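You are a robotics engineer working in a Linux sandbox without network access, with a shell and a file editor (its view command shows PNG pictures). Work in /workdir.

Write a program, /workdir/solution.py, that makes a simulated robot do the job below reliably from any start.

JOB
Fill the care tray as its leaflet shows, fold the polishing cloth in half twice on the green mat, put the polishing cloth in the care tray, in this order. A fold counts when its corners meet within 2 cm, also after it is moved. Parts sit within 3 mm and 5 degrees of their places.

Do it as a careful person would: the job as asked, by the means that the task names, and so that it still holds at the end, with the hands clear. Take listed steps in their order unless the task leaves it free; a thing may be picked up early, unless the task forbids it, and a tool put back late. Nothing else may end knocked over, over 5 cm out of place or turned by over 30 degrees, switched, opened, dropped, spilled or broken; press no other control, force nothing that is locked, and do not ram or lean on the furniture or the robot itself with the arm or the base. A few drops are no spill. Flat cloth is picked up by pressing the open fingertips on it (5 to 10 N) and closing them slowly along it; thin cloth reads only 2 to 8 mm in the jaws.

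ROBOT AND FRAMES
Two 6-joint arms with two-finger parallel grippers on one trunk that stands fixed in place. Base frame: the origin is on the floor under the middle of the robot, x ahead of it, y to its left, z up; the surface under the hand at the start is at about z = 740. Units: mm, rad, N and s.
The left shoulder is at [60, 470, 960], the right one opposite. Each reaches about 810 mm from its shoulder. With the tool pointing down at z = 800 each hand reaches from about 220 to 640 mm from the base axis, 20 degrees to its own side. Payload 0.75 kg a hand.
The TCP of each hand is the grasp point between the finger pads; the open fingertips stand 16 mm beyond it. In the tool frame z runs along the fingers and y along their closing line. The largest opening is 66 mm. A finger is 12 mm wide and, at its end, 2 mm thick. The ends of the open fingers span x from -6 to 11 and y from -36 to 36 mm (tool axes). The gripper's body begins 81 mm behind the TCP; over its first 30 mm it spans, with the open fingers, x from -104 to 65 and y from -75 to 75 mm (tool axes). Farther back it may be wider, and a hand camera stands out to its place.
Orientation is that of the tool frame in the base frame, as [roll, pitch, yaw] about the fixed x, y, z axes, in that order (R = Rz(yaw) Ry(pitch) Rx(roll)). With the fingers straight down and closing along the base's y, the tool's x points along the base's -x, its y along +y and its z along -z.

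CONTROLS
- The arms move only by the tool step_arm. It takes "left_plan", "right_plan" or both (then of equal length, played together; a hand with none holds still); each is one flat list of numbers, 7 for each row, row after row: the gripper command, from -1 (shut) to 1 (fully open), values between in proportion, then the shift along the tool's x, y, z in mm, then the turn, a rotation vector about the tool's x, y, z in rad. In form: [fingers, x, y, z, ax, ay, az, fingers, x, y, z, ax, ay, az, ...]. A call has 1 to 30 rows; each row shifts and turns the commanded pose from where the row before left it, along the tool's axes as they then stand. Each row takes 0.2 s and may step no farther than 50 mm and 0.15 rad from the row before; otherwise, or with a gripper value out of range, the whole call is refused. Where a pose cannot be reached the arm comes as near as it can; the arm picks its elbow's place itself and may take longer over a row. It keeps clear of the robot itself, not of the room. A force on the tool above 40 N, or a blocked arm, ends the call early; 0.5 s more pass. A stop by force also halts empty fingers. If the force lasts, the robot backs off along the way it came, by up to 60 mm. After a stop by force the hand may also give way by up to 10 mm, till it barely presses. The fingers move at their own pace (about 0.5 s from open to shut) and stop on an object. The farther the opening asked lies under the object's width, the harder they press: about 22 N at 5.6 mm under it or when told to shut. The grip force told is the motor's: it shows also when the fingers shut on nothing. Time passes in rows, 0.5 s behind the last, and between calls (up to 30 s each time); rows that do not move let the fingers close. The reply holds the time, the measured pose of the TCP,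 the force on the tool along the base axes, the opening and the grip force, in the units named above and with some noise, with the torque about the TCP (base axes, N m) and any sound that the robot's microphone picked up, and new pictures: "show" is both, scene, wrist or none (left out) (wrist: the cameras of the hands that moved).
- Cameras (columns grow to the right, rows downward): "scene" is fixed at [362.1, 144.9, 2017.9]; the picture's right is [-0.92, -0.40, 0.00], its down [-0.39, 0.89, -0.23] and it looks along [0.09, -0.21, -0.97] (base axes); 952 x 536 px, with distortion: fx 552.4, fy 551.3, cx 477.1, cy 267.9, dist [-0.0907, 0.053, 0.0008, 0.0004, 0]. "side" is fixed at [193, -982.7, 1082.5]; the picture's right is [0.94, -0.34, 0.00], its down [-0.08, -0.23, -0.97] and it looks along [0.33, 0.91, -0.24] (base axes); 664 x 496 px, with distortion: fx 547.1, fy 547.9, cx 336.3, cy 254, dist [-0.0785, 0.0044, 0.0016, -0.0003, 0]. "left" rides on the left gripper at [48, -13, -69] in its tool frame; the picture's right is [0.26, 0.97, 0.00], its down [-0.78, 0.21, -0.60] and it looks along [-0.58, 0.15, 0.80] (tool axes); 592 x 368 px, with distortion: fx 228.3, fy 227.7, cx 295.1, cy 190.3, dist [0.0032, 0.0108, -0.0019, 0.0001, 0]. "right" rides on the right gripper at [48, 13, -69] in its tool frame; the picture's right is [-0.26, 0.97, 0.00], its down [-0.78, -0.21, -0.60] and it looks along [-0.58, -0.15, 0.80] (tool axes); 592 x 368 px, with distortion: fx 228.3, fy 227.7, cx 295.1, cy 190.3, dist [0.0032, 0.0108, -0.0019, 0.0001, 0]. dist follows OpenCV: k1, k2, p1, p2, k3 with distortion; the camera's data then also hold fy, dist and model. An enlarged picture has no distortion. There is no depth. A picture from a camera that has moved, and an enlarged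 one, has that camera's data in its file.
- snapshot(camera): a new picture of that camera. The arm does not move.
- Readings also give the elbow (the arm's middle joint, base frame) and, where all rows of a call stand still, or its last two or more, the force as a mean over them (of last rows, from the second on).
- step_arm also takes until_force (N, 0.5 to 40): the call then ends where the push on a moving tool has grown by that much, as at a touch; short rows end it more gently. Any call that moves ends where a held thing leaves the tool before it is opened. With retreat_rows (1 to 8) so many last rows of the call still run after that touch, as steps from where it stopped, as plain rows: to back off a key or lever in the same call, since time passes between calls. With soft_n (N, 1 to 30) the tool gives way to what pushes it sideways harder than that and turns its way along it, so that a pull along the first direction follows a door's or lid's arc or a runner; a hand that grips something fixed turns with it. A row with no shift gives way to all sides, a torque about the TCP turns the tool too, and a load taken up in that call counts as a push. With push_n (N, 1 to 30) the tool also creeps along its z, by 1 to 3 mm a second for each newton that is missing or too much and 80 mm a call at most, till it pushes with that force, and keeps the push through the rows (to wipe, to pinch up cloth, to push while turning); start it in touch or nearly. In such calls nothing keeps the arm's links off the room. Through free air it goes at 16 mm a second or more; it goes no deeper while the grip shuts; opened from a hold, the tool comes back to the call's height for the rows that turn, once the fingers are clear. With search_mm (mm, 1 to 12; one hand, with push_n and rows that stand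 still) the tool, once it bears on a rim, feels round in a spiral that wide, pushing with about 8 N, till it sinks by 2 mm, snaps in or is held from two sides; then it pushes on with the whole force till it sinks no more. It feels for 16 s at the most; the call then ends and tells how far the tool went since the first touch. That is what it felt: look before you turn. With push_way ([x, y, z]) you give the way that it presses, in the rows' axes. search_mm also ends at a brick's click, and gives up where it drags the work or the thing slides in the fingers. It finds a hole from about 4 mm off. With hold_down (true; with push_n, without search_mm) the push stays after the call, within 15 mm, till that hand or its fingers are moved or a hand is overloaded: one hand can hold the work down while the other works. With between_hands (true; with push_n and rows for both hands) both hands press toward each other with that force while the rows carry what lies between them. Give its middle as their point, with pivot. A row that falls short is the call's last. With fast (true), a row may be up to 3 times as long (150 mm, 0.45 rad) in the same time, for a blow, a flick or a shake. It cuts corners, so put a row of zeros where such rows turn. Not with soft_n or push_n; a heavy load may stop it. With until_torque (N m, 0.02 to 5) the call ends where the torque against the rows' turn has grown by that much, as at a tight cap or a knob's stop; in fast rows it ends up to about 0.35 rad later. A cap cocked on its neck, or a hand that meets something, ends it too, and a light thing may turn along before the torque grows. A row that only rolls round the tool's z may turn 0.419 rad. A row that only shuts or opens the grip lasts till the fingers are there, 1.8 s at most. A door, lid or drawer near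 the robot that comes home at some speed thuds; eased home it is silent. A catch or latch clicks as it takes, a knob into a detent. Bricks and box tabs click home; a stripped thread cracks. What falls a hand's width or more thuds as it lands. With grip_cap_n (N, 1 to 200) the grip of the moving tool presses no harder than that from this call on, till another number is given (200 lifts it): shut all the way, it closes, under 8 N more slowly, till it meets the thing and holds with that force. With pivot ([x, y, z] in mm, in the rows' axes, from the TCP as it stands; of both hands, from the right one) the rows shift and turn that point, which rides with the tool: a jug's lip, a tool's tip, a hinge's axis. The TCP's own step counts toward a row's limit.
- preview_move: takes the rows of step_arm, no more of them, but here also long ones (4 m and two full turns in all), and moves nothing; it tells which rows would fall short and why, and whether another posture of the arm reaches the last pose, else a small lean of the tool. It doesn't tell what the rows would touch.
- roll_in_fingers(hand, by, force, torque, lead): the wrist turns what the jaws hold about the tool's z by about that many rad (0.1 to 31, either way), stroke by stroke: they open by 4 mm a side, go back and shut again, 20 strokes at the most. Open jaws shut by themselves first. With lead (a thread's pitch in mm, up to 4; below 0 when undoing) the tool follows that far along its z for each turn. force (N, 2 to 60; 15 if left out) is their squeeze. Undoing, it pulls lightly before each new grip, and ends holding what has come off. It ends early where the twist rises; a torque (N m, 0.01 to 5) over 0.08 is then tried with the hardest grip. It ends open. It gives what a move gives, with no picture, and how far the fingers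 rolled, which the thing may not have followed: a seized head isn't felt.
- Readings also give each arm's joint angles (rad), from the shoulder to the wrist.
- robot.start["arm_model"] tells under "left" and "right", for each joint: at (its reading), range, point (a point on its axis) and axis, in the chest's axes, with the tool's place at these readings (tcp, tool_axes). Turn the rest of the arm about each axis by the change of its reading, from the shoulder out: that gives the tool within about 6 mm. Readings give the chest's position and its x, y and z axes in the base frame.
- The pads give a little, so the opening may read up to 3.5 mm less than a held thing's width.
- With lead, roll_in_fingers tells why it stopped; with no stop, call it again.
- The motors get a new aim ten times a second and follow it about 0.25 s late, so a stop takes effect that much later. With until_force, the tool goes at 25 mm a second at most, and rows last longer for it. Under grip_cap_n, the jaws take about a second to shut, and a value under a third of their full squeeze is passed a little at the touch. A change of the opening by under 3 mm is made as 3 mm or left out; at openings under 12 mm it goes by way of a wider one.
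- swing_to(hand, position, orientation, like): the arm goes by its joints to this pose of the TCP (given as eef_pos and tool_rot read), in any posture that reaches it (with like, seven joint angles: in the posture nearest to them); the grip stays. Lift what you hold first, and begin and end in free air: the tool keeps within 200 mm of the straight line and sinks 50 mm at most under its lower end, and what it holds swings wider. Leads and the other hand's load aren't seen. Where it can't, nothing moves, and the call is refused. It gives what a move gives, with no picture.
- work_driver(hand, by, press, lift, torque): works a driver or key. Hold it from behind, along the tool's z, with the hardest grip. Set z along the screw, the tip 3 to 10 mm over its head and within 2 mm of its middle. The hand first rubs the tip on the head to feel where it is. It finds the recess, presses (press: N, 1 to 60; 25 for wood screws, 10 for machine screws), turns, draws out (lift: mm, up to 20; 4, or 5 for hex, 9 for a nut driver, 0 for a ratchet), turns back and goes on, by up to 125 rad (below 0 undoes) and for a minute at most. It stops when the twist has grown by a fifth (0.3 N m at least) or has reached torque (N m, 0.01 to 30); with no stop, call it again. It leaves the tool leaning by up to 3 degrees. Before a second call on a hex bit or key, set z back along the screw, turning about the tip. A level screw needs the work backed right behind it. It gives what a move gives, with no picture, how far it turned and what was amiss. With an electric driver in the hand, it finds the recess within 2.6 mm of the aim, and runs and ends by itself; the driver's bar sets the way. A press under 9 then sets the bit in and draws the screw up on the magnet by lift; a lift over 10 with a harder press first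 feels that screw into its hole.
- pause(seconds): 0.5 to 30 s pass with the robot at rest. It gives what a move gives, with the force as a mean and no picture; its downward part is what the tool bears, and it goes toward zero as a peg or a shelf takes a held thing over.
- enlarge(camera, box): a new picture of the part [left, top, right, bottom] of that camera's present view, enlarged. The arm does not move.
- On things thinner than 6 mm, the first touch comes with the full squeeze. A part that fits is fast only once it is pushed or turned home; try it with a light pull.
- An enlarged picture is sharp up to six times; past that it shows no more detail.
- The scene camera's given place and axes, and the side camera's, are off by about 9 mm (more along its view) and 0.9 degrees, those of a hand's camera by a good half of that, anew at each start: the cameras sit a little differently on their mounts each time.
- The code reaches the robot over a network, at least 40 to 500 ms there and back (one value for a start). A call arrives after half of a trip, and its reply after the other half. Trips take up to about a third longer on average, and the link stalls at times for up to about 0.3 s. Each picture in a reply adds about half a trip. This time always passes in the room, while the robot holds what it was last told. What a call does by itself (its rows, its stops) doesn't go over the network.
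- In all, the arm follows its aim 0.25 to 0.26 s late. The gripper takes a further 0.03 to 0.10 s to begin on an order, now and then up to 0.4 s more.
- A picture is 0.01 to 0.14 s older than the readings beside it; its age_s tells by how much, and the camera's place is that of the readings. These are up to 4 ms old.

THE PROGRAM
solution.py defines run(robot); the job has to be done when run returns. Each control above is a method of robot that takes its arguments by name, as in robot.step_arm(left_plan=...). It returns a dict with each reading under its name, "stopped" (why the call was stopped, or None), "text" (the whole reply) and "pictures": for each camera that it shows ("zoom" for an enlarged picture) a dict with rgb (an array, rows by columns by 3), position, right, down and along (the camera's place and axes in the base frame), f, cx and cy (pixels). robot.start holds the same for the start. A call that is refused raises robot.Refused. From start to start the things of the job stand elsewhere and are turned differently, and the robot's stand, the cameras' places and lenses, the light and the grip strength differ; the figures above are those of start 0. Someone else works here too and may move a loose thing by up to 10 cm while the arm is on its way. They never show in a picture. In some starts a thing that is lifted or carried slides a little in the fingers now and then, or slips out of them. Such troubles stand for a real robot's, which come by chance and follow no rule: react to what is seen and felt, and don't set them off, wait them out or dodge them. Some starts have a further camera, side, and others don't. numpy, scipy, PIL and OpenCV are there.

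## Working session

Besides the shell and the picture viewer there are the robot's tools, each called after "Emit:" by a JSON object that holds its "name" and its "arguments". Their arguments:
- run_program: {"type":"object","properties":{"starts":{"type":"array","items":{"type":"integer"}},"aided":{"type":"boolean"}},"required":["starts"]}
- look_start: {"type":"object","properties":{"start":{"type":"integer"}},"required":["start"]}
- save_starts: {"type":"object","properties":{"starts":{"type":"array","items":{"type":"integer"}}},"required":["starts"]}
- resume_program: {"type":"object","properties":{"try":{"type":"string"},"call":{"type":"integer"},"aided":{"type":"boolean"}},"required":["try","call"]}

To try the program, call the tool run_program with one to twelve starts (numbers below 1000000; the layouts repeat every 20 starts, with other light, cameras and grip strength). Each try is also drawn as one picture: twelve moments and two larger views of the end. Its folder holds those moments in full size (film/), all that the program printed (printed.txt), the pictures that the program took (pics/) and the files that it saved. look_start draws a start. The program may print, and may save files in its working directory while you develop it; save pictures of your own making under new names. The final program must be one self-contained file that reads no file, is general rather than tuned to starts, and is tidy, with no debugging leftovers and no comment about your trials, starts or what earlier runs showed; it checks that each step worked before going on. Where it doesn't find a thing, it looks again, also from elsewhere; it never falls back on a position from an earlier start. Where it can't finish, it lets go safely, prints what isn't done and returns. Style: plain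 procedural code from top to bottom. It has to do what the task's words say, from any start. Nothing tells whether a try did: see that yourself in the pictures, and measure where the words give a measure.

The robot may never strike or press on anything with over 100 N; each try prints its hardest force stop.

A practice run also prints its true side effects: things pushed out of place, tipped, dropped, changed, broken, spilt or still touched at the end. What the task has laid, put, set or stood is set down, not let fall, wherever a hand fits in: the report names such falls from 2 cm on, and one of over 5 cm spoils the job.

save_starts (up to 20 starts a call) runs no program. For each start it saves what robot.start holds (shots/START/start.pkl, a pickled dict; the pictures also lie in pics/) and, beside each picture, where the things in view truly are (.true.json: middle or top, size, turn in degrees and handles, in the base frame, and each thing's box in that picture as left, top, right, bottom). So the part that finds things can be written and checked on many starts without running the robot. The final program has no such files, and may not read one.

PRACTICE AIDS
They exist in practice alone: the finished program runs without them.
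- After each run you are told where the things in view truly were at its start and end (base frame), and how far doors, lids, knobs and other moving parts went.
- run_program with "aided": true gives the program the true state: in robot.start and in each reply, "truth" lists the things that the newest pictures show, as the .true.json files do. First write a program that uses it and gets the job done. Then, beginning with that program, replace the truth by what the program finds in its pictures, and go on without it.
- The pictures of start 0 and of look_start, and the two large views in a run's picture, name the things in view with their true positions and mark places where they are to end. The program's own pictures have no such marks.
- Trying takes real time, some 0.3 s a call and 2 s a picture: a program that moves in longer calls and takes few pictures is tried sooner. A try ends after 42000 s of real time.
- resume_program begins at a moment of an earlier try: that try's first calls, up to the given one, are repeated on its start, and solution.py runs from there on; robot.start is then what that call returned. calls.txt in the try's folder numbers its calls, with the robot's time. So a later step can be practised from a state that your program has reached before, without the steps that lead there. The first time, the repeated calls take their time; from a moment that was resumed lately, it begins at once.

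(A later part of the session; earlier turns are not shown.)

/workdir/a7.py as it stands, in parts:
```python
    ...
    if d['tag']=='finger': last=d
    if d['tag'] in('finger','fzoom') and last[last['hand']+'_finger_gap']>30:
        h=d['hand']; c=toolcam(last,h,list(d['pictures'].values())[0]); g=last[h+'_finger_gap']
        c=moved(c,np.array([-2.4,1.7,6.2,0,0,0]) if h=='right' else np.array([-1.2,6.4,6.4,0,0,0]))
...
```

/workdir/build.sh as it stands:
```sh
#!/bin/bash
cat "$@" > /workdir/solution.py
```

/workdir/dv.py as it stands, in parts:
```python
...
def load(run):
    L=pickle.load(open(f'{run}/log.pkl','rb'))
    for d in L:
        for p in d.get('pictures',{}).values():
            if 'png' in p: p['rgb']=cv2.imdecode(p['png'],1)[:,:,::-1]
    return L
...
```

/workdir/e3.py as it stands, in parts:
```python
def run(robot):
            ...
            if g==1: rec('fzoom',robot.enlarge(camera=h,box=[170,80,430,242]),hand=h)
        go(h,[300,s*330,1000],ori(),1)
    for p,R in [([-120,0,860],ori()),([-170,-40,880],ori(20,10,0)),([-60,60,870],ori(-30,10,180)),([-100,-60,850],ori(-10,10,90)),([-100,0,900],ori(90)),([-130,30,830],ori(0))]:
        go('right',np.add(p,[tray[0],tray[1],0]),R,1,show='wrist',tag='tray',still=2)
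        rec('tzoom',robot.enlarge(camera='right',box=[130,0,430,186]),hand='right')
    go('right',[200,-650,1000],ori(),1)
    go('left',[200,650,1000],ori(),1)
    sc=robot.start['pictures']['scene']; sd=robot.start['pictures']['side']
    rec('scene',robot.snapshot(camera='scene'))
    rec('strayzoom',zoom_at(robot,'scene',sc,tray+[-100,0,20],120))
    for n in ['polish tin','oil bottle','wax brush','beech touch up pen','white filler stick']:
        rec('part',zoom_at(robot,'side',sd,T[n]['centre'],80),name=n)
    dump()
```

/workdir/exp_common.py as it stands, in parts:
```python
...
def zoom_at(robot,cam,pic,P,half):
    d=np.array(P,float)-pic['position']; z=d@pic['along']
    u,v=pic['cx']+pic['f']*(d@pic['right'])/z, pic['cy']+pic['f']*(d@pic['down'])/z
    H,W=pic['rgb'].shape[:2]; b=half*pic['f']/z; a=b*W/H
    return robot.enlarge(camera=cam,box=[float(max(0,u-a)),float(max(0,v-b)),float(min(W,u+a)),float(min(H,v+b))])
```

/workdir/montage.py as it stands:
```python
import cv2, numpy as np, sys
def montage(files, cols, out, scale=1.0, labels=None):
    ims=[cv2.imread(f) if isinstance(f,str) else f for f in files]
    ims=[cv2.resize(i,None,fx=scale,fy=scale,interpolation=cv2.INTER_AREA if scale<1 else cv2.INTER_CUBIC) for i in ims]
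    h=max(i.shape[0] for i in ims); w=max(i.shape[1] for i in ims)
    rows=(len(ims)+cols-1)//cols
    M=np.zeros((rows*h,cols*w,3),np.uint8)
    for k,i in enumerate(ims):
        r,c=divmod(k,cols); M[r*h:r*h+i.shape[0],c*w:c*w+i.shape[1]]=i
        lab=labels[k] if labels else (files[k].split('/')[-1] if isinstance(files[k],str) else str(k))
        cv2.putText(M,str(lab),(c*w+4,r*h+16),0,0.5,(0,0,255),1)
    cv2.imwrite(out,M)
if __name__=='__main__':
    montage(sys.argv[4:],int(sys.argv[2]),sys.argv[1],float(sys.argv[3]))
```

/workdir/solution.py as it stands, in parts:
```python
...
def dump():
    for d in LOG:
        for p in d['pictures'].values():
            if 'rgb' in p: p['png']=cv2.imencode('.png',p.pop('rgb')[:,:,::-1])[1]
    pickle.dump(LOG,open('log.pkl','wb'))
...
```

```bash
cd /workdir
python3 - <<'E'
import pickle
for i in range(20):
    d=pickle.load(open(f'shots/{i}/start.pkl','rb')); print(i,d['pictures']['side']['position'].round(),d['pictures']['right']['f'],d['pictures']['right']['rgb'].shape[:2],d['pictures']['scene']['f'],d['pictures']['scene']['rgb'].shape[:2],d['pictures']['scene']['model'],d['pictures']['right']['model'], d['right_tool_rot'])
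E
cat > s0_head.py <<'E'
"""Fill the care tray, fold the polishing cloth twice and lay it in the tray.

Lengths are in mm. A pose is a 4 x 4 matrix in the base frame. A hand's pose is that of its
tip frame: the tool's axes, with the origin midway between the two fingertips.
"""
from types import SimpleNamespace

import cv2
import numpy as np
from scipy import ndimage
from scipy.spatial.transform import Rotation

HANDS = ("left", "right")
SIDE = {"left": 1, "right": -1}
UP = np.array([0.0, 0.0, 1.0])

# The robot.
TIP = np.array([3.8, 0.0, 16.0])            # the tip frame's origin, from the TCP
OPEN = 66.0
MOVING_JOINTS = [0, 1, 3, 4, 5, 6]
FRICTION = np.radians([0.12, 0.45, 0.3, 0.12, 0.15, 0.15])   # how far a joint trails its aim
DROOP = np.radians([0.0, 0.5, 0.6, 0.5, 0.5, 0.0])           # its sag for a lever of 300 mm

# The bench. Heights count from the bench top, places in the tray from the tray's middle.
BENCH_Z = 740.0
MAT_HALF, MAT_TOP = (175.0, 180.0), 2.0
TRAY_HALF, TRAY_TOP, TRAY_FLOOR, INSERT_TOP = (165.0, 106.0), 30.0, 4.0, 22.0
BAY_MIDDLE = (56.0, 0.0)
CLEARANCE = 0.7

# The parts, in the leaflet's order. Round ones are stacks of (colour, from height, to height,
# lower radius, upper radius); the sticks are boxes. "hole" is the place shown on the leaflet.
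PEN_BODY = ("black", 0, 61, 8, 8)
PARTS = {
    "polish tin": dict(hole=(-121, 66), foot=25, height=36,
                       stack=[("green", 0, 27, 25, 25), ("metal", 27, 36, 25.5, 25.5)]),
    "oil bottle": dict(hole=(-73, 20), foot=16, height=88,
                       stack=[("amber", 0, 60, 16, 16), ("amber", 60, 72, 16, 9), ("white", 72, 88, 10, 10)]),
    "wax brush": dict(hole=(-136, 4), foot=12, height=82,
                      stack=[("wood", 0, 43, 12, 11.5), ("metal", 43, 55, 11, 11), ("black", 55, 82, 10, 13)]),
    "beech pen": dict(hole=(-69, -35), foot=8, height=96, stack=[PEN_BODY, ("beech", 61, 96, 8.5, 8.5)]),
    "white pen": dict(hole=(-69, -80), foot=8, height=96, stack=[PEN_BODY, ("white", 61, 96, 8.5, 8.5)]),
    "beech stick": dict(hole=(-124, -36), box=(8, 12), height=60, colour="beech"),
    "white stick": dict(hole=(-124, -80), box=(8, 12), height=60, colour="white"),
}

# Where the unknowns lie in the vector that the pictures refine.
MAT, TRAY, SCENE = slice(0, 4), slice(4, 7), slice(7, 13)
ARM = {"left": slice(13, 37), "right": slice(37, 61)}
UNKNOWNS = 61
SLACK_SPREAD = np.r_[[0.5] * 3, np.radians([0.12] * 3)]


class Stuck(Exception):
    """The job cannot go on."""


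# ---------------------------------------------------------------- geometry

def turn(vector):
    return cv2.Rodrigues(np.asarray(vector, float))[0]


def turn_of(matrix):
    return Rotation.from_matrix(matrix).as_rotvec()


def frame(place, axes=None):
    pose = np.eye(4)
    pose[:3, 3] = place
    if axes is not None:
        pose[:3, :3] = axes
    return pose


def carry(pose, points):
    return np.asarray(points, float) @ pose[:3, :3].T + pose[:3, 3]


def shifted(pose, shift):
    return frame(pose[:3, 3] + shift, pose[:3, :3])


def nudged(pose, twist):
    return frame(pose[:3, 3] + twist[:3], turn(twist[3:]) @ pose[:3, :3])


def difference(pose, start):
    return np.r_[pose[:3, 3] - start[:3, 3], turn_of(pose[:3, :3] @ start[:3, :3].T)]


def heading(angle):
    return np.array([np.cos(angle), np.sin(angle), 0.0])


def bearing(vector):
    return np.arctan2(vector[1], vector[0])


def wrap(angle, period=2 * np.pi):
    return (angle + period / 2) % period - period / 2


def unit(vectors):
    return vectors / (np.linalg.norm(vectors, axis=-1, keepdims=True) + 1e-12)


def squared_up(matrix):
    u, _, v = np.linalg.svd(matrix)
    return u @ v


def hand_axes(yaw, lean=0.0, side_lean=0.0):
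    """Fingers down, the camera looking toward yaw; a lean swings the fingertips that way."""
    return turn(UP * yaw) @ turn([side_lean, 0, 0]) @ turn([0, -lean, 0]) @ np.diag([-1.0, 1.0, -1.0])


E
cat > s1_arm.py <<'E'
# ---------------------------------------------------------------- the arms

def make_arm(start, hand):
    model = start["arm_model"][hand]
    chest = frame(start["chest position"], squared_up(np.array(start["chest axes"]).T))
    tool = chest @ frame(model["tcp"], squared_up(np.array(model["tool_axes"]).T))
    points = carry(chest, model["point"])[MOVING_JOINTS]
    return SimpleNamespace(
        at=np.array(model["at"])[MOVING_JOINTS], limits=np.array(model["range"])[MOVING_JOINTS],
        points=points, axes=unit(np.array(model["axis"])[MOVING_JOINTS] @ chest[:3, :3].T),
        tip=tool @ frame(TIP), shoulder=points[1], lead=np.zeros(6), gap=OPEN, lens=None, last_look=None)


def chain(arm, joints):
    """The tip's pose at these joint angles, with each joint's point and axis."""
    pose, points, axes = np.eye(4), [], []
    for point, axis, angle in zip(arm.points, arm.axes, joints - arm.at):
        points.append(carry(pose, point))
        axes.append(pose[:3, :3] @ axis)
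        rotation = turn(axis * angle)
        pose = pose @ frame(point - rotation @ point, rotation)
    return pose @ arm.tip, np.array(points), np.array(axes)


def joint_twists(pose, points, axes):
    return np.vstack([np.cross(axes, pose[:3, 3] - points).T, axes.T])


def levers(pose, points, axes):
    """The lever of the weight about each joint, in units of 300 mm."""
    weights = np.array([points[4]] * 3 + [pose[:3, 3]] * 3)
    return (np.cross(weights - points, -UP) * axes).sum(1) / 300


def solve_joints(arm, goal, joints, true_pose=None):
    scale = np.array([1, 1, 1, 200, 200, 200.0])
    for _ in range(25):
        pose, points, axes = chain(arm, joints)
        error = difference(goal, true_pose(joints) if true_pose else pose) * scale
        if np.abs(error).max() < 0.01:
            break
        twists = joint_twists(pose, points, axes) * scale[:, None]
        step = np.linalg.solve(twists.T @ twists + 25 * np.eye(6), twists.T @ error)
        joints = joints + step * min(1, 0.4 / np.abs(step).max())
    return joints


def read_pose(w, hand):
    axes = Rotation.from_euler("xyz", w.reading[hand + "_tool_rot"]).as_matrix()
    return frame(w.reading[hand + "_eef_pos"], axes) @ frame(TIP)


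def read_joints(w, hand):
    return solve_joints(w.arms[hand], read_pose(w, hand), np.array(w.reading[hand + "_joint angles"])[MOVING_JOINTS])


def true_pose(w, hand, joints=None):
    """Where the tip really is at these readings, by the errors that the pictures have shown."""
    arm, errors = w.arms[hand], w.state[ARM[hand]]
    joints = read_joints(w, hand) if joints is None else joints
    bend = np.r_[0, errors[6:8], 0, errors[8], 0] * levers(*chain(arm, joints))
    pose = shifted(chain(arm, joints + errors[:6] + bend)[0], errors[9:12])
    return nudged(pose @ nudged(np.eye(4), errors[12:18]), errors[18:24])


def error_twists(w, hand, joints):
    """How the tip's true pose changes with each of that arm's errors."""
    pose, points, axes = chain(w.arms[hand], joints)
    twists = joint_twists(pose, points, axes)
    bends = (twists * levers(pose, points, axes))[:, [1, 2, 4]]
    return np.hstack([twists, bends, np.eye(6)[:, :3], np.kron(np.eye(2), pose[:3, :3]), np.eye(6)])


def within_reach(w, hand, pose, spare=12.0):
    """Whether the arm gets there elbow up, unstretched, with its wrist bent and inside its range."""
    arm = w.arms[hand]
    upper, fore, tool = np.linalg.norm(np.diff(np.vstack([arm.points[[1, 2, 4]], arm.tip[:3, 3]]), axis=0), axis=1)
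    to_wrist = pose[:3, 3] - tool * pose[:3, 2] - arm.shoulder
    span, out = np.linalg.norm(to_wrist), heading(bearing(to_wrist))
    if not 190 < span < upper + fore - spare or to_wrist @ out < 150:
        return False
    slope = np.arcsin(to_wrist[2] / span) - np.arccos((span ** 2 + fore ** 2 - upper ** 2) / (2 * span * fore))
    forearm = out * np.cos(slope) + UP * np.sin(slope)
    hinge = np.cross(forearm, pose[:3, 2])
    bend = np.arccos(forearm @ pose[:3, 2])
    return 0.3 < bend < 1.9 and unit(hinge) @ np.cross(UP, out) > 0 and unit(hinge) @ pose[:3, 1] > -0.88


def call(w, control, **arguments):
    reply = getattr(w.robot, control)(**arguments)
    if "left_eef_pos" in reply:
        w.reading = reply
    return reply


def aim_of(arm, joints, lead):
    """The TCP pose to ask for so that the soft joints come to rest at these angles."""
    return chain(arm, joints + lead - DROOP * levers(*chain(arm, joints)))[0] @ frame(-TIP)


def plan_rows(w, hand, poses, gaps):
    """Rows that lead the tip through these true poses, and the joint angles aimed at last."""
    arm, joints, rows = w.arms[hand], read_joints(w, hand), []
    lead = arm.lead
    aim = aim_of(arm, joints, lead)
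    for pose, gap in zip(poses, gaps):
        following = solve_joints(arm, pose, joints, lambda angles: true_pose(w, hand, angles))
        lead = np.clip(lead + 2.5 * (following - joints), -FRICTION, FRICTION)
        step = np.linalg.inv(aim) @ aim_of(arm, following, lead)
        shift, rotation = step[:3, 3], turn_of(step[:3, :3])
        share = min(1, 49 / (np.linalg.norm(shift) + 1e-9), 0.148 / (np.linalg.norm(rotation) + 1e-9))
        rows += [2 * gap / OPEN - 1, *(shift * share), *(rotation * share)]
        aim, joints = aim @ frame(shift * share, turn(rotation * share)), following
    return [float(value) for value in rows], joints + lead


def play(w, tracks, gaps=None, **options):
    """Move through the poses of each hand's track, one a row. Returns why it stopped, or None."""
    count = len(next(iter(tracks.values())))
    gaps = {hand: np.broadcast_to((gaps or {}).get(hand, w.arms[hand].gap), count) for hand in tracks}
    for first in range(0, count, 30):
        plans = {hand: plan_rows(w, hand, tracks[hand][first:first + 30], gaps[hand][first:first + 30])
                 for hand in tracks}
        reply = call(w, "step_arm", show="none", **{hand + "_plan": plans[hand][0] for hand in plans}, **options)
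        for hand, (_, aimed) in plans.items():
            w.arms[hand].lead = np.clip(aimed - read_joints(w, hand), -FRICTION, FRICTION)
            w.arms[hand].gap = float(gaps[hand][first:first + 30][-1])
        if reply["stopped"]:
            return reply["stopped"]
    return None


def glide(w, paths, stride=30.0, gaps=None, **options):
    """Go along straight pieces through each hand's list of poses, easing in and out."""
    paths = {hand: [true_pose(w, hand)] + list(poses) for hand, poses in paths.items()}
    steps = {hand: [difference(b, a) for a, b in zip(poses, poses[1:])] for hand, poses in paths.items()}
    lengths = np.max([[max(np.linalg.norm(step[:3]) / stride, np.linalg.norm(step[3:]) / 0.1, 1e-6) for step in own]
                      for own in steps.values()], axis=0)
    marks = np.r_[0, np.cumsum(lengths)]
    pace = np.ones(int(np.ceil(marks[-1])) + (2 if marks[-1] > 1.5 else 0))
    pace[[0, -1]] = 0.4
    along = np.cumsum(pace) / pace.sum() * marks[-1]
    pieces = np.clip(np.searchsorted(marks, along) - 1, 0, len(lengths) - 1)
    tracks = {hand: [nudged(paths[hand][k], steps[hand][k] * (s - marks[k]) / lengths[k]) for k, s in zip(pieces, along)]
              for hand in paths}
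    return play(w, tracks, gaps, **options)


def settle(w, goals, within=0.5, point=(0, 0, 0), tries=8):
    """Repeat small corrections till the given point of each hand is that near its goal."""
    for _ in range(tries):
        misses = [np.linalg.norm(carry(true_pose(w, hand), point) - carry(goal, point)) for hand, goal in goals.items()]
        if max(misses) < within or glide(w, {hand: [goal] for hand, goal in goals.items()}):
            break


def set_gap(w, gaps, rows=2, **options):
    """Open or shut the fingers while the arms stand still."""
    plans = {}
    for hand, gap in gaps.items():
        series = np.broadcast_to(gap, max(rows, np.size(gap)))
        plans[hand + "_plan"] = [float(v) for value in series for v in (2 * value / OPEN - 1, 0, 0, 0, 0, 0, 0)]
        w.arms[hand].gap = float(series[-1])
    return call(w, "step_arm", show="none", **plans, **options)["stopped"]


def park_pose(w, hand):
    return frame(w.arms[hand].shoulder + [200, 110 * SIDE[hand], 30], hand_axes(0.0))


E
cat > s2_eye.py <<'E'
# ---------------------------------------------------------------- cameras

def make_view(picture, name):
    """A picture with its lens, in log colours. Its pose has the axes right, down and along."""
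    axes = squared_up(np.array([picture["right"], picture["down"], picture["along"]]).T)
    rgb = np.ascontiguousarray(picture["rgb"][:, :, :3])
    return SimpleNamespace(
        name=name, told=frame(picture["position"], axes), pose=None, joints=None,
        focal=np.array([picture["f"], picture.get("fy", picture["f"])]), centre=np.array([picture["cx"], picture["cy"]]),
        dist=np.array(picture.get("dist", np.zeros(5)), float), rgb=rgb, hidden=np.zeros(rgb.shape[:2], bool),
        log=np.log(cv2.GaussianBlur(rgb.astype(np.float32), (0, 0), 0.7) + 12))


def project(view, points):
    local = (np.asarray(points, float) - view.pose[:3, 3]) @ view.pose[:3, :3]
    x, y = np.moveaxis(local[..., :2] / np.maximum(local[..., 2:], 1e-3), -1, 0)
    k1, k2, p1, p2, k3 = view.dist
    r = np.minimum(x * x + y * y, 4)
    stretch = 1 + r * (k1 + r * (k2 + r * k3))
    bent = [x * stretch + 2 * p1 * x * y + p2 * (r + 2 * x * x), y * stretch + 2 * p2 * x * y + p1 * (r + 2 * y * y)]
    return np.stack(bent, -1) * view.focal + view.centre


def sample(image, pixels):
    """The image's values at these pixels; NaN outside it."""
    flat = np.clip(pixels, -9, 9999).astype(np.float32).reshape(-1, 2)
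    padded = np.resize(flat, (len(flat) // 1000 + 1, 1000, 2))
    values = cv2.remap(image.astype(np.float32, copy=False), padded, None, cv2.INTER_LINEAR,
                       borderMode=cv2.BORDER_CONSTANT, borderValue=(np.nan,) * 4)
    return values.reshape((-1,) + image.shape[2:])[:len(flat)].reshape(pixels.shape[:-1] + image.shape[2:])


def hide(view, points, margin=2):
    """Mark the pixels that a convex body with these corners covers."""
    local = (points - view.pose[:3, 3]) @ view.pose[:3, :3]
    near, far = points[local[:, 2] < 5], points[local[:, 2] >= 5]
    if len(far) < 3:
        return
    share = (local[local[:, 2] >= 5, 2] - 5)[:, None] / (local[local[:, 2] >= 5, 2][:, None] - local[local[:, 2] < 5, 2])
    cut = (far[:, None] + share[..., None] * (near - far[:, None])).reshape(-1, 3)
    outline = cv2.convexHull(np.clip(project(view, np.vstack([far, cut])), -2e4, 2e4).round().astype(np.int32))
    mask = cv2.fillConvexPoly(np.zeros(view.hidden.shape, np.uint8), outline, 1)
    view.hidden |= cv2.dilate(mask, np.ones((2 * margin + 1,) * 2, np.uint8)) > 0


def finger_blocks(gap):
    """The corners of the convex pieces of both fingers, in the tip frame."""
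    levels = [(0, -5, 5, 0, 2), (-43, -22, 15, 4.5, 23), (-52, -26, 21, 5, 27), (-64, -30, 24, 6, 27), (-97, -25, 15, 8, 27)]
    rings = [np.array([(x, gap / 2 + y, z) for x in level[:2] for y in level[2:]]) for z, *level in levels]
    return [np.vstack(pair) * [1, side, 1] for side in (1, -1) for pair in zip(rings, rings[1:])]


def place_view(w, view):
    if view.name == "scene":
        view.pose = nudged(view.told, w.state[SCENE])
    else:
        view.pose = true_pose(w, view.name, view.joints) @ w.arms[view.name].lens


def loosen(w, hand, kept):
    """Keep only this share of the arm's passing error, which the model of its joints leaves out."""
    slack = np.arange(UNKNOWNS)[ARM[hand]][18:]
    w.state[slack] *= kept
    w.spread[slack] *= kept
    w.spread[:, slack] *= kept
    w.spread[slack, slack] += (1 - kept ** 2) * SLACK_SPREAD ** 2


def look(w, name, around=None):
    """A new picture from that camera; enlarged on the points `around`, if given."""
    if around is None:
        view = make_view(call(w, "snapshot", camera=name)["pictures"][name], name)
    else:
        whole = w.lenses[name]
        whole.joints = None
        place_view(w, whole)
        pixels, size = project(whole, around), np.array(whole.rgb.shape[1::-1])
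        half = size / 2 * np.clip((np.ptp(pixels, axis=0) / size).max(), 1 / 6, 0.9)
        middle = np.clip((pixels.min(0) + pixels.max(0)) / 2, half, size - half)
        box = [float(value) for value in np.r_[middle - half, middle + half]]
        view = make_view(call(w, "enlarge", camera=name, box=box)["pictures"]["zoom"], name)
    if name == "scene":
        place_view(w, view)
        return view
    arm, view.joints = w.arms[name], read_joints(w, name)
    pose = chain(arm, view.joints)[0]
    if arm.last_look is not None:
        travel = difference(pose, arm.last_look)
        loosen(w, name, np.exp(-np.linalg.norm(travel[:3]) / 150 - np.linalg.norm(travel[3:]) - 0.01))
    arm.last_look = pose
    place_view(w, view)
    for block in finger_blocks(w.reading[name + "_finger_gap"]):
        hide(view, carry(view.pose @ np.linalg.inv(arm.lens), block), int(2 + view.focal[0] / 200))
    return view


# ---------------------------------------------------------------- edges
# An outline is an array of rows: a point on an edge, the way along the edge, the way inward.

def straight(start, end, inward, count):
    start, end = np.array(start, float), np.array(end, float)
    points = start + (end - start) * ((np.arange(count) + 1) / (count + 1))[:, None]
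    return np.stack(np.broadcast_arrays(points, unit(end - start), np.array(inward, float)), 1)


def oblong(middle, half, count):
    corners = np.array(middle, float) + np.array([(1, 1, 0), (-1, 1, 0), (-1, -1, 0), (1, -1, 0)]) * [*half, 0]
    return np.vstack([straight(a, b, np.cross(UP, unit(b - a)), count) for a, b in zip(corners, np.roll(corners, -1, 0))])


def ring(middle, radius, count):
    outward = np.array([heading(angle) for angle in np.arange(count) * 2 * np.pi / count])
    return np.stack([middle + radius * outward, np.cross(UP, outward), -outward], 1)


def carry_outline(pose, outline):
    return outline @ pose[:3, :3].T + np.array([1, 0, 0])[:, None] * pose[:3, 3]


def find_edges(view, shade, outline, reach, least):
    """Search across an outline for the largest rise of `shade` toward its inside.

    A shade of several channels is searched for the largest change. Returns the pixels found,
    the normals there, and which rows were found and which could be seen at all."""
    points = outline[:, 0]
    pixels = project(view, points)
    along = unit(project(view, points + 0.1 * outline[:, 1]) - pixels)
    normals = along[:, ::-1] * [-1, 1]
    normals *= np.sign(((project(view, points + 0.1 * outline[:, 2]) - pixels) * normals).sum(1))[:, None]
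    width = 4 + int(min(reach, 16) / 4)
    offsets = np.arange(-int(2 * reach) - width, int(2 * reach) + width + 1) / 2
    line = pixels[:, None] + offsets[:, None] * normals[:, None]
    masked = np.where(view.hidden.reshape(view.hidden.shape + (1,) * (shade.ndim - 2)), np.float32(np.nan), shade)
    profile = sum(sample(masked, line + k * along[:, None]) for k in (-1, 0, 1)) / 3
    taps = np.arange(-width, width + 1)
    kernel = taps * np.exp(-2.0 * (taps / width) ** 2)
    rise = np.lib.stride_tricks.sliding_window_view(profile, len(kernel), axis=1) @ (kernel / kernel[taps > 0].sum())
    rise = np.nan_to_num(np.linalg.norm(rise, axis=2) if rise.ndim == 3 else rise, nan=-9)
    rows, best = np.arange(len(points)), np.clip(rise.argmax(1), 1, rise.shape[1] - 2)
    before, peak, after = (rise[rows, best + k] for k in (-1, 0, 1))
    visible = (rise[:, rise.shape[1] // 2] > -9) & ((points - view.pose[:3, 3]) @ view.pose[:3, 2] > 20)
    found = (peak > least) & (peak >= np.maximum(before, after)) & (np.minimum(before, after) > -9)
    across = offsets[best + width] + 0.25 * (before - after) / np.minimum(before - 2 * peak + after, -1e-9) * found
    return pixels + across[:, None] * normals, normals, found, visible


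def edge_slopes(view, points, normals):
    """How many pixels an edge moves across itself for each mm that its point moves."""
    pixels = project(view, points)
    return np.stack([((project(view, points + 0.1 * axis) - pixels) * normals).sum(1) for axis in np.eye(3)], 1) * 10


def twist_slopes(slopes, points, origin):
    return np.hstack([slopes, np.cross(points - origin, slopes)])


def robust_step(slopes, misses, scale, stiffness, offset):
    """One Gauss-Newton step that gives little weight to large misses, and the new stiffness."""
    weights = 1 / (1 + (misses / scale) ** 2) ** 2 / max(scale, 0.8) ** 2
    stiffer = stiffness + slopes.T @ (slopes * weights[:, None])
    return np.linalg.solve(stiffer, slopes.T @ (weights * misses) - stiffness @ offset), stiffer


def reaches(first):
    """Search widths in pixels, shrinking from the first one."""
    return [first * 0.6 ** k for k in range(12) if first * 0.6 ** k > 3] + [3, 2]


# ---------------------------------------------------------------- calibration on mat and tray

def bench_z(w):
    return w.state[2]


def mat_pose(w):
    return frame(w.state[:3], turn(UP * w.state[3]))


def tray_pose(w):
    return frame([*w.state[4:6], bench_z(w)], turn(UP * w.state[6]))


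def hole_outline(name):
    part = PARTS[name]
    middle = np.array([*part["hole"], INSERT_TOP])
    if "box" in part:
        return oblong(middle, np.add(part["box"], CLEARANCE), 6)
    return ring(middle, part["foot"] + CLEARANCE, 12 + part["foot"])


def landmark_edges(w, view, kind, reach):
    """The found edges of the mat or of the tray's empty holes: points, pixels, normals, share found."""
    red, green, blue = np.moveaxis(view.log, -1, 0)
    if kind == "mat":
        outline = carry_outline(mat_pose(w), oblong(UP * MAT_TOP, MAT_HALF, 60))
        shade = np.where((red > green + 0.03) | (green > blue + 0.55), np.float32(np.nan), green - blue)
    else:
        outline = carry_outline(tray_pose(w), np.vstack([hole_outline(name) for name in PARTS if name not in w.seated]))
        shade = -(red + green) / 2
    pixels, normals, found, visible = find_edges(view, shade, outline, reach, 0.09)
    return outline[found, 0], pixels[found], normals[found], visible.sum()


def calibrate(w, view, kinds, reach):
    """Refine the unknowns on one picture. Keeps them as they were if its edges do not fit."""
    before, stiffness = w.state.copy(), np.linalg.inv(w.spread)
    for width in reaches(reach):
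        edges = [landmark_edges(w, view, kind, width) for kind in kinds]
        local = [carry(np.linalg.inv(mat_pose(w) if kind == "mat" else tray_pose(w)), found[0])
                 for kind, found in zip(kinds, edges)]
        for scale in (width, width / 2, width / 3):
            rows, misses = [], []
            for kind, own, (_, pixels, normals, _) in zip(kinds, local, edges):
                pose = mat_pose(w) if kind == "mat" else tray_pose(w)
                points = carry(pose, own)
                slopes, row = edge_slopes(view, points, normals), np.zeros((len(points), UNKNOWNS))
                row[:, [0, 1, 2, 3] if kind == "mat" else [4, 5, 2, 6]] = \
                    twist_slopes(slopes, points, pose[:3, 3])[:, [0, 1, 2, 5]]
                if view.name == "scene":
                    row[:, SCENE] = -twist_slopes(slopes, points, view.pose[:3, 3])
                else:
                    tip = (view.pose @ np.linalg.inv(w.arms[view.name].lens))[:3, 3]
                    row[:, ARM[view.name]] = -twist_slopes(slopes, points, tip) @ error_twists(w, view.name, view.joints)
                rows.append(row)
                misses.append(((pixels - project(view, points)) * normals).sum(1))
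            misses = np.concatenate(misses)
            step, stiffer = robust_step(np.vstack(rows), misses, scale, stiffness, w.state - before)
            w.state = w.state + step
            place_view(w, view)
    good, visible = (np.abs(misses) < 0.9).sum(), sum(found[3] for found in edges)
    if good < 15 or good < 0.5 * visible:
        w.state = before
        place_view(w, view)
        return False
    w.spread = np.linalg.inv(stiffer)
    return True


def find_lens(w, hand):
    """Find where the hand's camera sits from the open fingertips, seen against a bright ground."""
    arm, outline = w.arms[hand], []
    for side in (1, -1):
        y = w.reading[hand + "_finger_gap"] / 2
        outline += [straight((5, y * side, 0), (-5, y * side, 0), (0, 0.3 * side, -1), 14),
                    straight((5, (y + 1.8) * side, 0), (7.6, (y + 7.6) * side, -13), (-1, 0, 0), 14),
                    straight((-5, y * side, 0), (-9.8, (y + 1.4) * side, -13), (0, side, 0), 14)]
    outline, told = np.vstack(outline), arm.lens
    view = look(w, hand, carry(true_pose(w, hand), [(x, y, 0) for x in (-22, 22) for y in (-50, 50)]))
    view.hidden[:] = False
    view.pose = told
    shade = np.exp(view.log[..., 0]) / -255
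    shifts = np.mgrid[-12:13:1.5, -12:13:1.5, -12:13:1.5].reshape(3, -1).T
    inward = np.vstack([unit(np.cross(np.cross(row[0] - told[:3, 3], row[1]), [0, 0, 0]) + np.cross(row[0] - told[:3, 3], row[1]))
                        for row in outline])
    inward *= 1.2 * np.sign((inward * outline[:, 2]).sum(1))[:, None]
    contrast = np.nan_to_num(sample(shade, project(view, outline[:, 0] + inward - shifts[:, None]))
                             - sample(shade, project(view, outline[:, 0] - inward - shifts[:, None])))
    view.pose = shifted(told, shifts[np.minimum(contrast, 0.3).sum(1).argmax()])
    stiffness = np.diag(1 / np.r_[[5.0] * 3, np.radians([0.35] * 3)] ** 2)
    for width in reaches(9):
        pixels, normals, found, _ = find_edges(view, shade, outline, width, 0.08)
        points, pixels, normals = outline[found, 0], pixels[found], normals[found]
        for scale in (width, width / 2):
            misses = ((pixels - project(view, points)) * normals).sum(1)
            slopes = -twist_slopes(edge_slopes(view, points, normals), points, view.pose[:3, 3])
            view.pose = nudged(view.pose, robust_step(slopes, misses, scale, stiffness, difference(view.pose, told))[0])
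    if (np.abs(misses) < 1).sum() < 0.7 * len(outline):
        return False
    arm.lens = view.pose
    return True


E
sed -i 's/inward = np.vstack(\[unit(np.cross(np.cross(row\[0\] - told\[:3, 3\], row\[1\]), \[0, 0, 0\]) + np.cross(row\[0\] - told\[:3, 3\], row\[1\]))/inward = unit(np.cross(outline[:, 0] - told[:3, 3], outline[:, 1]))/; /^                        for row in outline\])$/d' s2_eye.py; grep -n "inward" s2_eye.py | tail -5
```

```text
0 [ 193. -983. 1082.] 228.3 (368, 592) 552.4 (536, 952) radial radial [-3.133, -0.01, -3.136]
1 [ 213. -879. 1319.] 228.3 (368, 592) 652.2 (536, 952) radial radial [-3.13, -0.01, -3.136]
2 [  -78. -1143.  1330.] 228.3 (368, 592) 585.0 (536, 952) radial radial [-3.129, -0.009, -3.136]
3 [ 228. -834. 1229.] 228.3 (368, 592) 470.9 (536, 952) radial radial [-3.126, -0.007, -3.137]
4 [  56.  799. 1158.] 228.3 (368, 592) 490.3 (536, 952) radial radial [-3.128, -0.009, -3.136]
5 [ 136.  871. 1206.] 228.3 (368, 592) 453.5 (536, 952) radial radial [-3.126, -0.007, -3.136]
6 [ 178. -868. 1160.] 228.3 (368, 592) 546.6 (536, 952) radial radial [-3.129, -0.009, -3.138]
7 [  266. -1142.  1424.] 228.3 (368, 592) 521.2 (536, 952) radial radial [-3.128, -0.009, -3.136]
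8 [ 244.  971. 1198.] 228.3 (368, 592) 531.7 (536, 952) radial radial [-3.126, -0.009, -3.136]
9 [ 188.  867. 1263.] 228.3 (368, 592) 601.5 (536, 952) radial radial [-3.128, -0.011, -3.138]
10 [ 110. -816. 1217.] 228.3 (368, 592) 640.2 (536, 952) radial radial [-3.126, -0.007, -3.138]
11 [  373. -1229.  1288.] 228.3 (368, 592) 584.4 (536, 952) radial radial [-3.128, -0.007, -3.136]
12 [ 442. -871. 1260.] 228.3 (368, 592) 548.0 (536, 952) radial radial [-3.131, -0.012, -3.138]
13 [ 265. -875. 1202.] 228.3 (368, 592) 618.3 (536, 952) radial radial [-3.128, -0.007, -3.138]
14 [   81. -1170.  1207.] 228.3 (368, 592) 545.0 (536, 952) radial radial [-3.129, -0.01, -3.135]
15 [ 120. -820. 1100.] 228.3 (368, 592) 439.6 (536, 952) radial radial [-3.126, -0.01, -3.138]
16 [  44. -840. 1176.] 228.3 (368, 592) 652.2 (536, 952) radial radial [-3.129, -0.009, -3.136]
17 [ 362. -910. 1184.] 228.3 (368, 592) 618.6 (536, 952) radial radial [-3.13, -0.011, -3.136]
18 [   64. -1196.  1321.] 228.3 (368, 592) 652.2 (536, 952) radial radial [-3.129, -0.011, -3.137]
19 [  267. -1204.  1355.] 228.3 (368, 592) 570.6 (536, 952) radial radial [-3.129, -0.011, -3.136]
103:    return np.stack(np.broadcast_arrays(points, unit(end - start), np.array(inward, float)), 1)
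253:    inward = unit(np.cross(outline[:, 0] - told[:3, 3], outline[:, 1]))
254:    inward *= 1.2 * np.sign((inward * outline[:, 2]).sum(1))[:, None]
255:    contrast = np.nan_to_num(sample(shade, project(view, outline[:, 0] + inward - shifts[:, None]))
256:                             - sample(shade, project(view, outline[:, 0] - inward - shifts[:, None])))
```

```bash
cd /workdir; df -h . | tail -1; cat > s3_survey.py <<'E'
# ---------------------------------------------------------------- finding the bench

def begin(robot):
    """Everything that the program knows: the arms, the cameras, and the unknowns with their spread."""
    start = robot.start
    w = SimpleNamespace(robot=robot, reading=start, arms={hand: make_arm(start, hand) for hand in HANDS},
                        lenses={name: make_view(start["pictures"][name], name) for name in ("scene",) + HANDS},
                        state=np.zeros(UNKNOWNS), seated=[], parts={})
    arm_spread = np.r_[np.radians([1.2, 1.0, 1.0, 2.0, 2.0, 2.0, 0.4, 0.4, 0.4]), [1.5] * 6, np.radians([0.5] * 3), SLACK_SPREAD]
    w.spread = np.diag(np.r_[40, 40, 2, 0.1, 40, 40, 0.1, [8] * 3, np.radians([0.8] * 3), arm_spread, arm_spread] ** 2)
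    w.state[2] = BENCH_Z
    for hand in HANDS:
        w.arms[hand].lens = np.linalg.inv(read_pose(w, hand)) @ w.lenses[hand].told
    return w


def ground_grid(middle, half, step, height):
    """Points of a level grid: rows run along x, columns along y."""
    xs, ys = (np.arange(-half[k], half[k] + step / 2, step) + middle[k] for k in (0, 1))
    return np.stack(np.broadcast_arrays(xs[:, None], ys[None], float(height)), -1)


def colours_at(view, points):
    """Log colours at these points; NaN where they are hidden or out of the picture."""
    return sample(np.where(view.hidden[..., None], np.float32(np.nan), view.log), project(view, points))


def is_yellow(colours):
    red, green, blue = np.moveaxis(colours, -1, 0)
    return (green - blue > 0.42) & (np.abs(red - green - 0.1) < 0.2) & (green - blue > 2.2 * (red - green))


def largest_patch(mask):
    labels, count = ndimage.label(mask)
    return labels == 1 + np.bincount(labels.ravel())[1:].argmax() if count else mask


def find_mat(w, view):
    grid = ground_grid((500, 0), (400, 700), 4, bench_z(w))
    colours = colours_at(view, grid)
    red, green, blue = np.moveaxis(ndimage.uniform_filter(np.nan_to_num(colours), (3, 3, 1)), -1, 0)
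    patch = (green - red > 0.1) & (2 * green - red - blue > 0.2) | is_yellow(colours)
    patch = largest_patch(ndimage.binary_opening(ndimage.binary_closing(patch, iterations=2), iterations=5))
    if patch.sum() * 16 < 2.8 * np.prod(MAT_HALF):
        return False
    middle, _, angle = cv2.minAreaRect(grid[patch][:, :2].astype(np.float32))
    w.state[[0, 1, 3]] = *middle, wrap(np.radians(angle), np.pi / 2)
    return calibrate(w, view, ["mat"], 8)


def find_tray(w, view):
    """Match the tray's red rim, tan insert and white bay, then fit its holes in an enlarged picture."""
    step, best = 4, (0, None, None)
    grid = ground_grid((480, -250), (450, 650), step, bench_z(w) + INSERT_TOP)
    red, green, blue = np.moveaxis(np.nan_to_num(colours_at(view, grid)), -1, 0)
    seen = np.stack([red - green > 0.24, (red - blue > 0.25) & (red - green < 0.27) & (green - blue < 0.55),
                     (np.abs(red - blue) < 0.22) & (green > np.median(green[green > 0]) + 0.5)], -1).astype(np.float32)
    local = ground_grid((0, 0), (200, 200), step, 0)
    for yaw in np.radians(np.arange(-180, 180, 5)):
        x, y, _ = np.moveaxis(local @ turn(UP * yaw), -1, 0)
        inset = np.minimum(TRAY_HALF[0] - np.abs(x), TRAY_HALF[1] - np.abs(y))
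        zones = np.stack([(inset > -3) & (inset < 9), (inset > 9) & (x < -50), (inset > 14) & (x > -40)], -1)
        match = cv2.matchTemplate(seen, (zones / zones.sum((0, 1))).astype(np.float32), cv2.TM_CCORR)
        if match.max() > best[0]:
            best = match.max(), np.add(np.unravel_index(match.argmax(), match.shape), len(local) // 2), yaw
    if best[0] < 1.7:
        return False
    w.state[4:7] = *grid[tuple(best[1])][:2], best[2]
    w.spread[TRAY], w.spread[:, TRAY] = 0, 0
    w.spread[TRAY, TRAY] = np.diag([8.0, 8.0, 0.06]) ** 2
    close = look(w, "scene", carry(tray_pose(w), oblong((-100, 0, INSERT_TOP), (85, 125), 2)[:, 0]))
    return calibrate(w, close, ["holes"], 8 * close.focal[0] / np.linalg.norm(close.pose[:3, 3] - tray_pose(w)[:3, 3]))


def go_high(w, hand, goal, height=170.0, stride=40.0):
    """Go to a pose by way of free air above the things on the bench."""
    here, level = true_pose(w, hand), bench_z(w) + height
    path = [shifted(pose, UP * (level - pose[2, 3])) for pose in (here, goal) if pose[2, 3] < level - 5]
    return glide(w, {hand: path + [goal]}, stride)


def park(w, hand):
    if np.linalg.norm(difference(park_pose(w, hand), true_pose(w, hand))[:3]) > 60:
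        go_high(w, hand, park_pose(w, hand))


def calibrate_arm(w, hand):
    """Look at the fingertips over the cloth, then at the mat and tray from several postures."""
    side, arm = SIDE[hand], w.arms[hand]

    def over_mat(x, y, height, yaw, lean, side_lean=0):
        axes = hand_axes(*np.radians([-side * yaw, lean, side * side_lean]))
        return frame(carry(mat_pose(w), (x, side * y, height)), axes)

    for x, y, lean in [(-80, 40, 12), (-60, 60, 22), (-110, 20, 25), (-90, 80, 30), (-100, 0, 35)]:
        if within_reach(w, hand, over_mat(x, y, 90, 35, lean)):
            go_high(w, hand, over_mat(x, y, 90, 35, lean))
            if find_lens(w, hand):
                break
    else:
        raise Stuck(f"the {hand} fingertips could not be made out")
    postures = [(-170, 90, 150, 0, 0), (-140, 40, 110, 50, 15), (-170, 110, 210, -20, 10, 10), (-110, 200, 150, 80, 0),
                (-190, 260, 170, 25, -5, -10), (-60, 300, 160, 120, -5), (-40, 200, 170, 35, 22), (-200, 330, 150, 55, 8),
                (-150, 230, 150, -15, 0), (-10, 330, 190, 75, 5, -15)]
    fitted = 0
    for posture in postures:
        if within_reach(w, hand, over_mat(*posture)):
            go_high(w, hand, over_mat(*posture), 140)
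            kinds = ["mat", "holes"] if hand == "right" and fitted >= 2 else ["mat"]
            fitted += calibrate(w, look(w, hand), kinds, [36, 14, 8, 5][min(fitted, 3)])
    if fitted < 4:
        raise Stuck(f"the {hand} camera could not make out the mat")


def survey(w):
    glide(w, {hand: [park_pose(w, hand)] for hand in HANDS}, 45, {hand: OPEN for hand in HANDS})
    for finder, thing in ((find_mat, "green mat"), (find_tray, "care tray")):
        for attempt in range(4):
            if finder(w, look(w, "scene")):
                break
            aside = np.array([-40.0, 40.0, 20.0]) * (attempt + 1)
            glide(w, {hand: [shifted(park_pose(w, hand), aside * [1, SIDE[hand], 1])] for hand in HANDS})
        else:
            raise Stuck(f"the {thing} was not found")
    for hand in HANDS:
        calibrate_arm(w, hand)
        park(w, hand)


E
cat > devhook.py <<'E'


# ================================================================ development only
import pickle as _pickle, time as _time, traceback as _tb
np.set_printoptions(precision=2, suppress=True, linewidth=170)
class _Logger:
    def __init__(s, robot):
        s._r = robot; s.start = robot.start; s.Refused = robot.Refused; s.log = [('start', {}, s._pack(robot.start))]
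    def _pack(s, r):
        d = dict(r); d['pictures'] = {}
        for c, p in (r.get('pictures') or {}).items():
            p = dict(p); p['png'] = cv2.imencode('.png', p.pop('rgb')[:, :, ::-1], [cv2.IMWRITE_PNG_COMPRESSION, 1])[1]; d['pictures'][c] = p
        return d
    def __getattr__(s, name):
        def f(**kw):
            r = getattr(s._r, name)(**kw); s.log.append((name, kw, s._pack(r))); return r
        return f
def _truth(r): return {t['name'].replace('touch up ', '').replace('filler ', '') + ('_top' if 'top' in t else ''): t for t in r.get('truth', [])}
_run = run
def run(robot):
    if getattr(robot, 'replaying', False): return _run(robot)
    lg = _Logger(robot); t = _time.process_time()
    try: _run(lg)
    except Exception: _tb.print_exc()
    finally:
        _pickle.dump(lg.log, open('log.pkl', 'wb')); print('cpu', round(_time.process_time() - t, 1))
E
cat > replay.py <<'E'
import pickle, cv2, numpy as np, importlib.util, glob
from montage import montage
np.set_printoptions(precision=2, suppress=True, linewidth=170)
class End(BaseException): pass
def rundir(r): return r if isinstance(r,str) else glob.glob(f'/workdir/runs/{r:03d}_*')[0]
def unpack(r):
    r=dict(r); r['pictures']={c:dict(p,rgb=cv2.imdecode(p['png'],1)[:,:,::-1].copy()) for c,p in r['pictures'].items()}; return r
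class Replay:
    replaying=True
    class Refused(Exception): pass
    def __init__(s,run):
        s.log=pickle.load(open(rundir(run)+'/log.pkl','rb')); s.start=unpack(s.log[0][2]); s.i=0
    def __getattr__(s,name):
        def f(**kw):
            s.i+=1
            if s.i>=len(s.log) or s.log[s.i][0]!=name: raise End(f'diverged at {s.i}: {name}')
            return unpack(s.log[s.i][2])
        return f
def module(path='/workdir/solution.py'):
    spec=importlib.util.spec_from_file_location('sol',path); m=importlib.util.module_from_spec(spec); spec.loader.exec_module(m); return m
def draw(im,pts,col=(0,0,255),r=1):
    for u in np.reshape(pts,(-1,2)):
        if np.isfinite(u).all() and abs(u).max()<1e4: cv2.circle(im,(int(round(u[0]*16)),int(round(u[1]*16))),int(r*16),col,-1,cv2.LINE_AA,4)
    return im
def bgr(view): return view.rgb[:,:,::-1].copy()
E
cat > t1.py <<'E'
def run(robot):
    w = begin(robot)
    global calibrate
    cal = calibrate
    def calibrate(w, view, kinds, reach):
        before = view.pose.copy(); ok = cal(w, view, kinds, reach); d = difference(view.pose, before)
        print(view.name, kinds, ok, d[:3], np.degrees(d[3:])); return ok
    survey(w)
    print('mat', w.state[:3], np.degrees(w.state[3]), 'tray', w.state[4:6], np.degrees(w.state[6]), 'truth', _truth(robot.start).get('green mat_top', {}).get('top'))
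    for h in HANDS:
        e = w.state[ARM[h]]; print(h, 'lens', w.arms[h].lens[:3, 3] + TIP, np.degrees(e[:9]), e[9:15], np.degrees(e[15:18]))
    rng = np.random.default_rng(0)
    for i in range(6):
        goal = frame(carry(tray_pose(w), (rng.uniform(-140, -60), rng.uniform(-80, 70), 70)), hand_axes(rng.uniform(-1.5, 1.5)))
        go_high(w, 'right', goal, 130); e = []
        for k in range(7):
            d = difference(true_pose(w, 'right'), goal); e.append(np.linalg.norm(d[:3]))
            if k == 0: d0 = d
            glide(w, {'right': [goal]})
        glide(w, {'right': [shifted(goal, -UP * 8)]}); d1 = difference(true_pose(w, 'right'), shifted(goal, -UP * 8))
        glide(w, {'right': [shifted(goal, UP * 15)]}); d2 = difference(true_pose(w, 'right'), shifted(goal, UP * 15))
        print(d0[:3], np.array(e), np.degrees(d[3:]), 'down', d1[:3], 'up', d2[:3])
E
cat > build.sh <<'E'
#!/bin/bash
cd /workdir; cat s[0-8]_*.py "$@" devhook.py > solution.py; python3 -m py_compile solution.py
E
./build.sh t1.py
```

```text
/dev/vda        252G  1.8G   80G   3% /
```

Emit:
{"name": "run_program", "arguments": {"starts": [2], "aided": true}}

```text
start 2: the program crashed; ended at 95 s after 49 calls; force stops 0; side effects: none; picture: runs/006_start2/film.png
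truly, at the start (base frame, mm): polish tin middle [659.0, 257.0, 758.0], turned -84.0 degrees; oil bottle middle [431.0, 317.0, 784.0], turned -110.0 degrees; wax brush middle [576.0, 201.0, 781.0], turned 81.0 degrees; beech touch up pen middle [500.0, 220.0, 792.0], turned -90.0 degrees; white touch up pen middle [500.0, 300.0, 792.0], turned -90.0 degrees; beech filler stick middle [585.0, 294.0, 770.0], turned -67.0 degrees; white filler stick middle [360.0, 213.0, 770.0], turned 85.0 degrees; polishing cloth middle [479.0, -26.0, 745.0], its own corners [[321.0, 93.0, 743.0], [353.0, -183.0, 743.0], [636.0, -136.0, 743.0], [608.0, 118.0, 743.0]], 94% lying open; green mat top [470.0, -15.0, 742.0], turned -90.0 degrees; care tray top [526.0, -320.0, 744.0], turned -90.0 degrees; care tray middle [470.0, -320.0, 755.0], turned -90.0 degrees; small drawer box middle [570.0, 580.0, 762.0], turned -90.0 degrees
truly, at the end (base frame, mm): polish tin middle [659.0, 257.0, 758.0], turned -84.0 degrees; oil bottle middle [431.0, 317.0, 784.0], turned -110.0 degrees; wax brush middle [576.0, 201.0, 781.0], turned 81.0 degrees; beech touch up pen middle [500.0, 220.0, 792.0], turned -90.0 degrees; white touch up pen middle [500.0, 300.0, 792.0], turned -90.0 degrees; beech filler stick middle [585.0, 294.0, 770.0], turned -67.0 degrees; white filler stick middle [360.0, 213.0, 770.0], turned 85.0 degrees; polishing cloth middle [479.0, -26.0, 745.0], its own corners [[321.0, 93.0, 743.0], [353.0, -183.0, 743.0], [636.0, -136.0, 743.0], [608.0, 118.0, 743.0]], 94% lying open; green mat top [470.0, -15.0, 742.0], turned -90.0 degrees; care tray top [526.0, -320.0, 744.0], turned -90.0 degrees; care tray middle [470.0, -320.0, 755.0], turned -90.0 degrees; riser divider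 middle [435.0, -630.0, 780.0], turned 90.0 degrees; riser side middle [505.0, -630.0, 780.0], turned 90.0 degrees; riser side middle [365.0, -630.0, 780.0], turned 90.0 degrees; small drawer box middle [570.0, 580.0, 762.0], turned -90.0 degrees; riser back middle [665.0, -710.0, 780.0], turned -90.0 degrees
scene ['mat'] True [0.   0.16 2.09] [-0.11  0.04  0.02]
scene ['holes'] True [-0.37 -3.42  0.81] [ 0.43  0.04 -0.19]
left ['mat'] True [-2.04  4.36  1.  ] [ 0.62  1.02 -2.3 ]
left ['mat'] False [0. 0. 0.] [0. 0. 0.]
left ['mat'] True [ 0.08  0.03 -0.73] [-0.46  0.06 -0.29]
left ['mat'] False [0. 0. 0.] [0. 0. 0.]
left ['mat'] True [ 0.32 -1.04  0.13] [-0.26 -0.15  0.17]
left ['mat'] False [0. 0. 0.] [0. 0. 0.]
left ['mat'] False [0. 0. 0.] [0. 0. 0.]
left ['mat'] False [0. 0. 0.] [0. 0. 0.]
left ['mat'] True [ 0.18 -0.68  0.26] [-0.04  0.    0.08]
left ['mat'] False [0. 0. 0.] [0. 0. 0.]
right ['mat'] False [0. 0. 0.] [0. 0. 0.]
right ['mat'] False [0. 0. 0.] [0. 0. 0.]
right ['mat'] False [0. 0. 0.] [0. 0. 0.]
right ['mat'] False [0. 0. 0.] [0. 0. 0.]
right ['mat'] False [0. 0. 0.] [0. 0. 0.]
right ['mat'] False [0. 0. 0.] [0. 0. 0.]
right ['mat'] False [0. 0. 0.] [0. 0. 0.]
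right ['mat'] True [-1.68  5.53  1.72] [1.6  0.32 0.34]
right ['mat'] False [0. 0. 0.] [0. 0. 0.]
right ['mat'] False [0. 0. 0.] [0. 0. 0.]
Traceback (most recent call last):
  File "solution.py", line 730, in run
    if getattr(robot, 'replaying', False): return _run(robot)
                                                  ~~~~^^^^^^^
  File "solution.py", line 695, in run
    survey(w)
    ~~~~~~^^^
  File "solution.py", line 684, in survey
    calibrate_arm(w, hand)
    ~~~~~~~~~~~~~^^^^^^^^^
  File "solution.py", line 670, in calibrate_arm
    raise Stuck(f"the {hand} camera could not make out the mat")
<run_path>.Stuck: the right camera could not make out the mat
```

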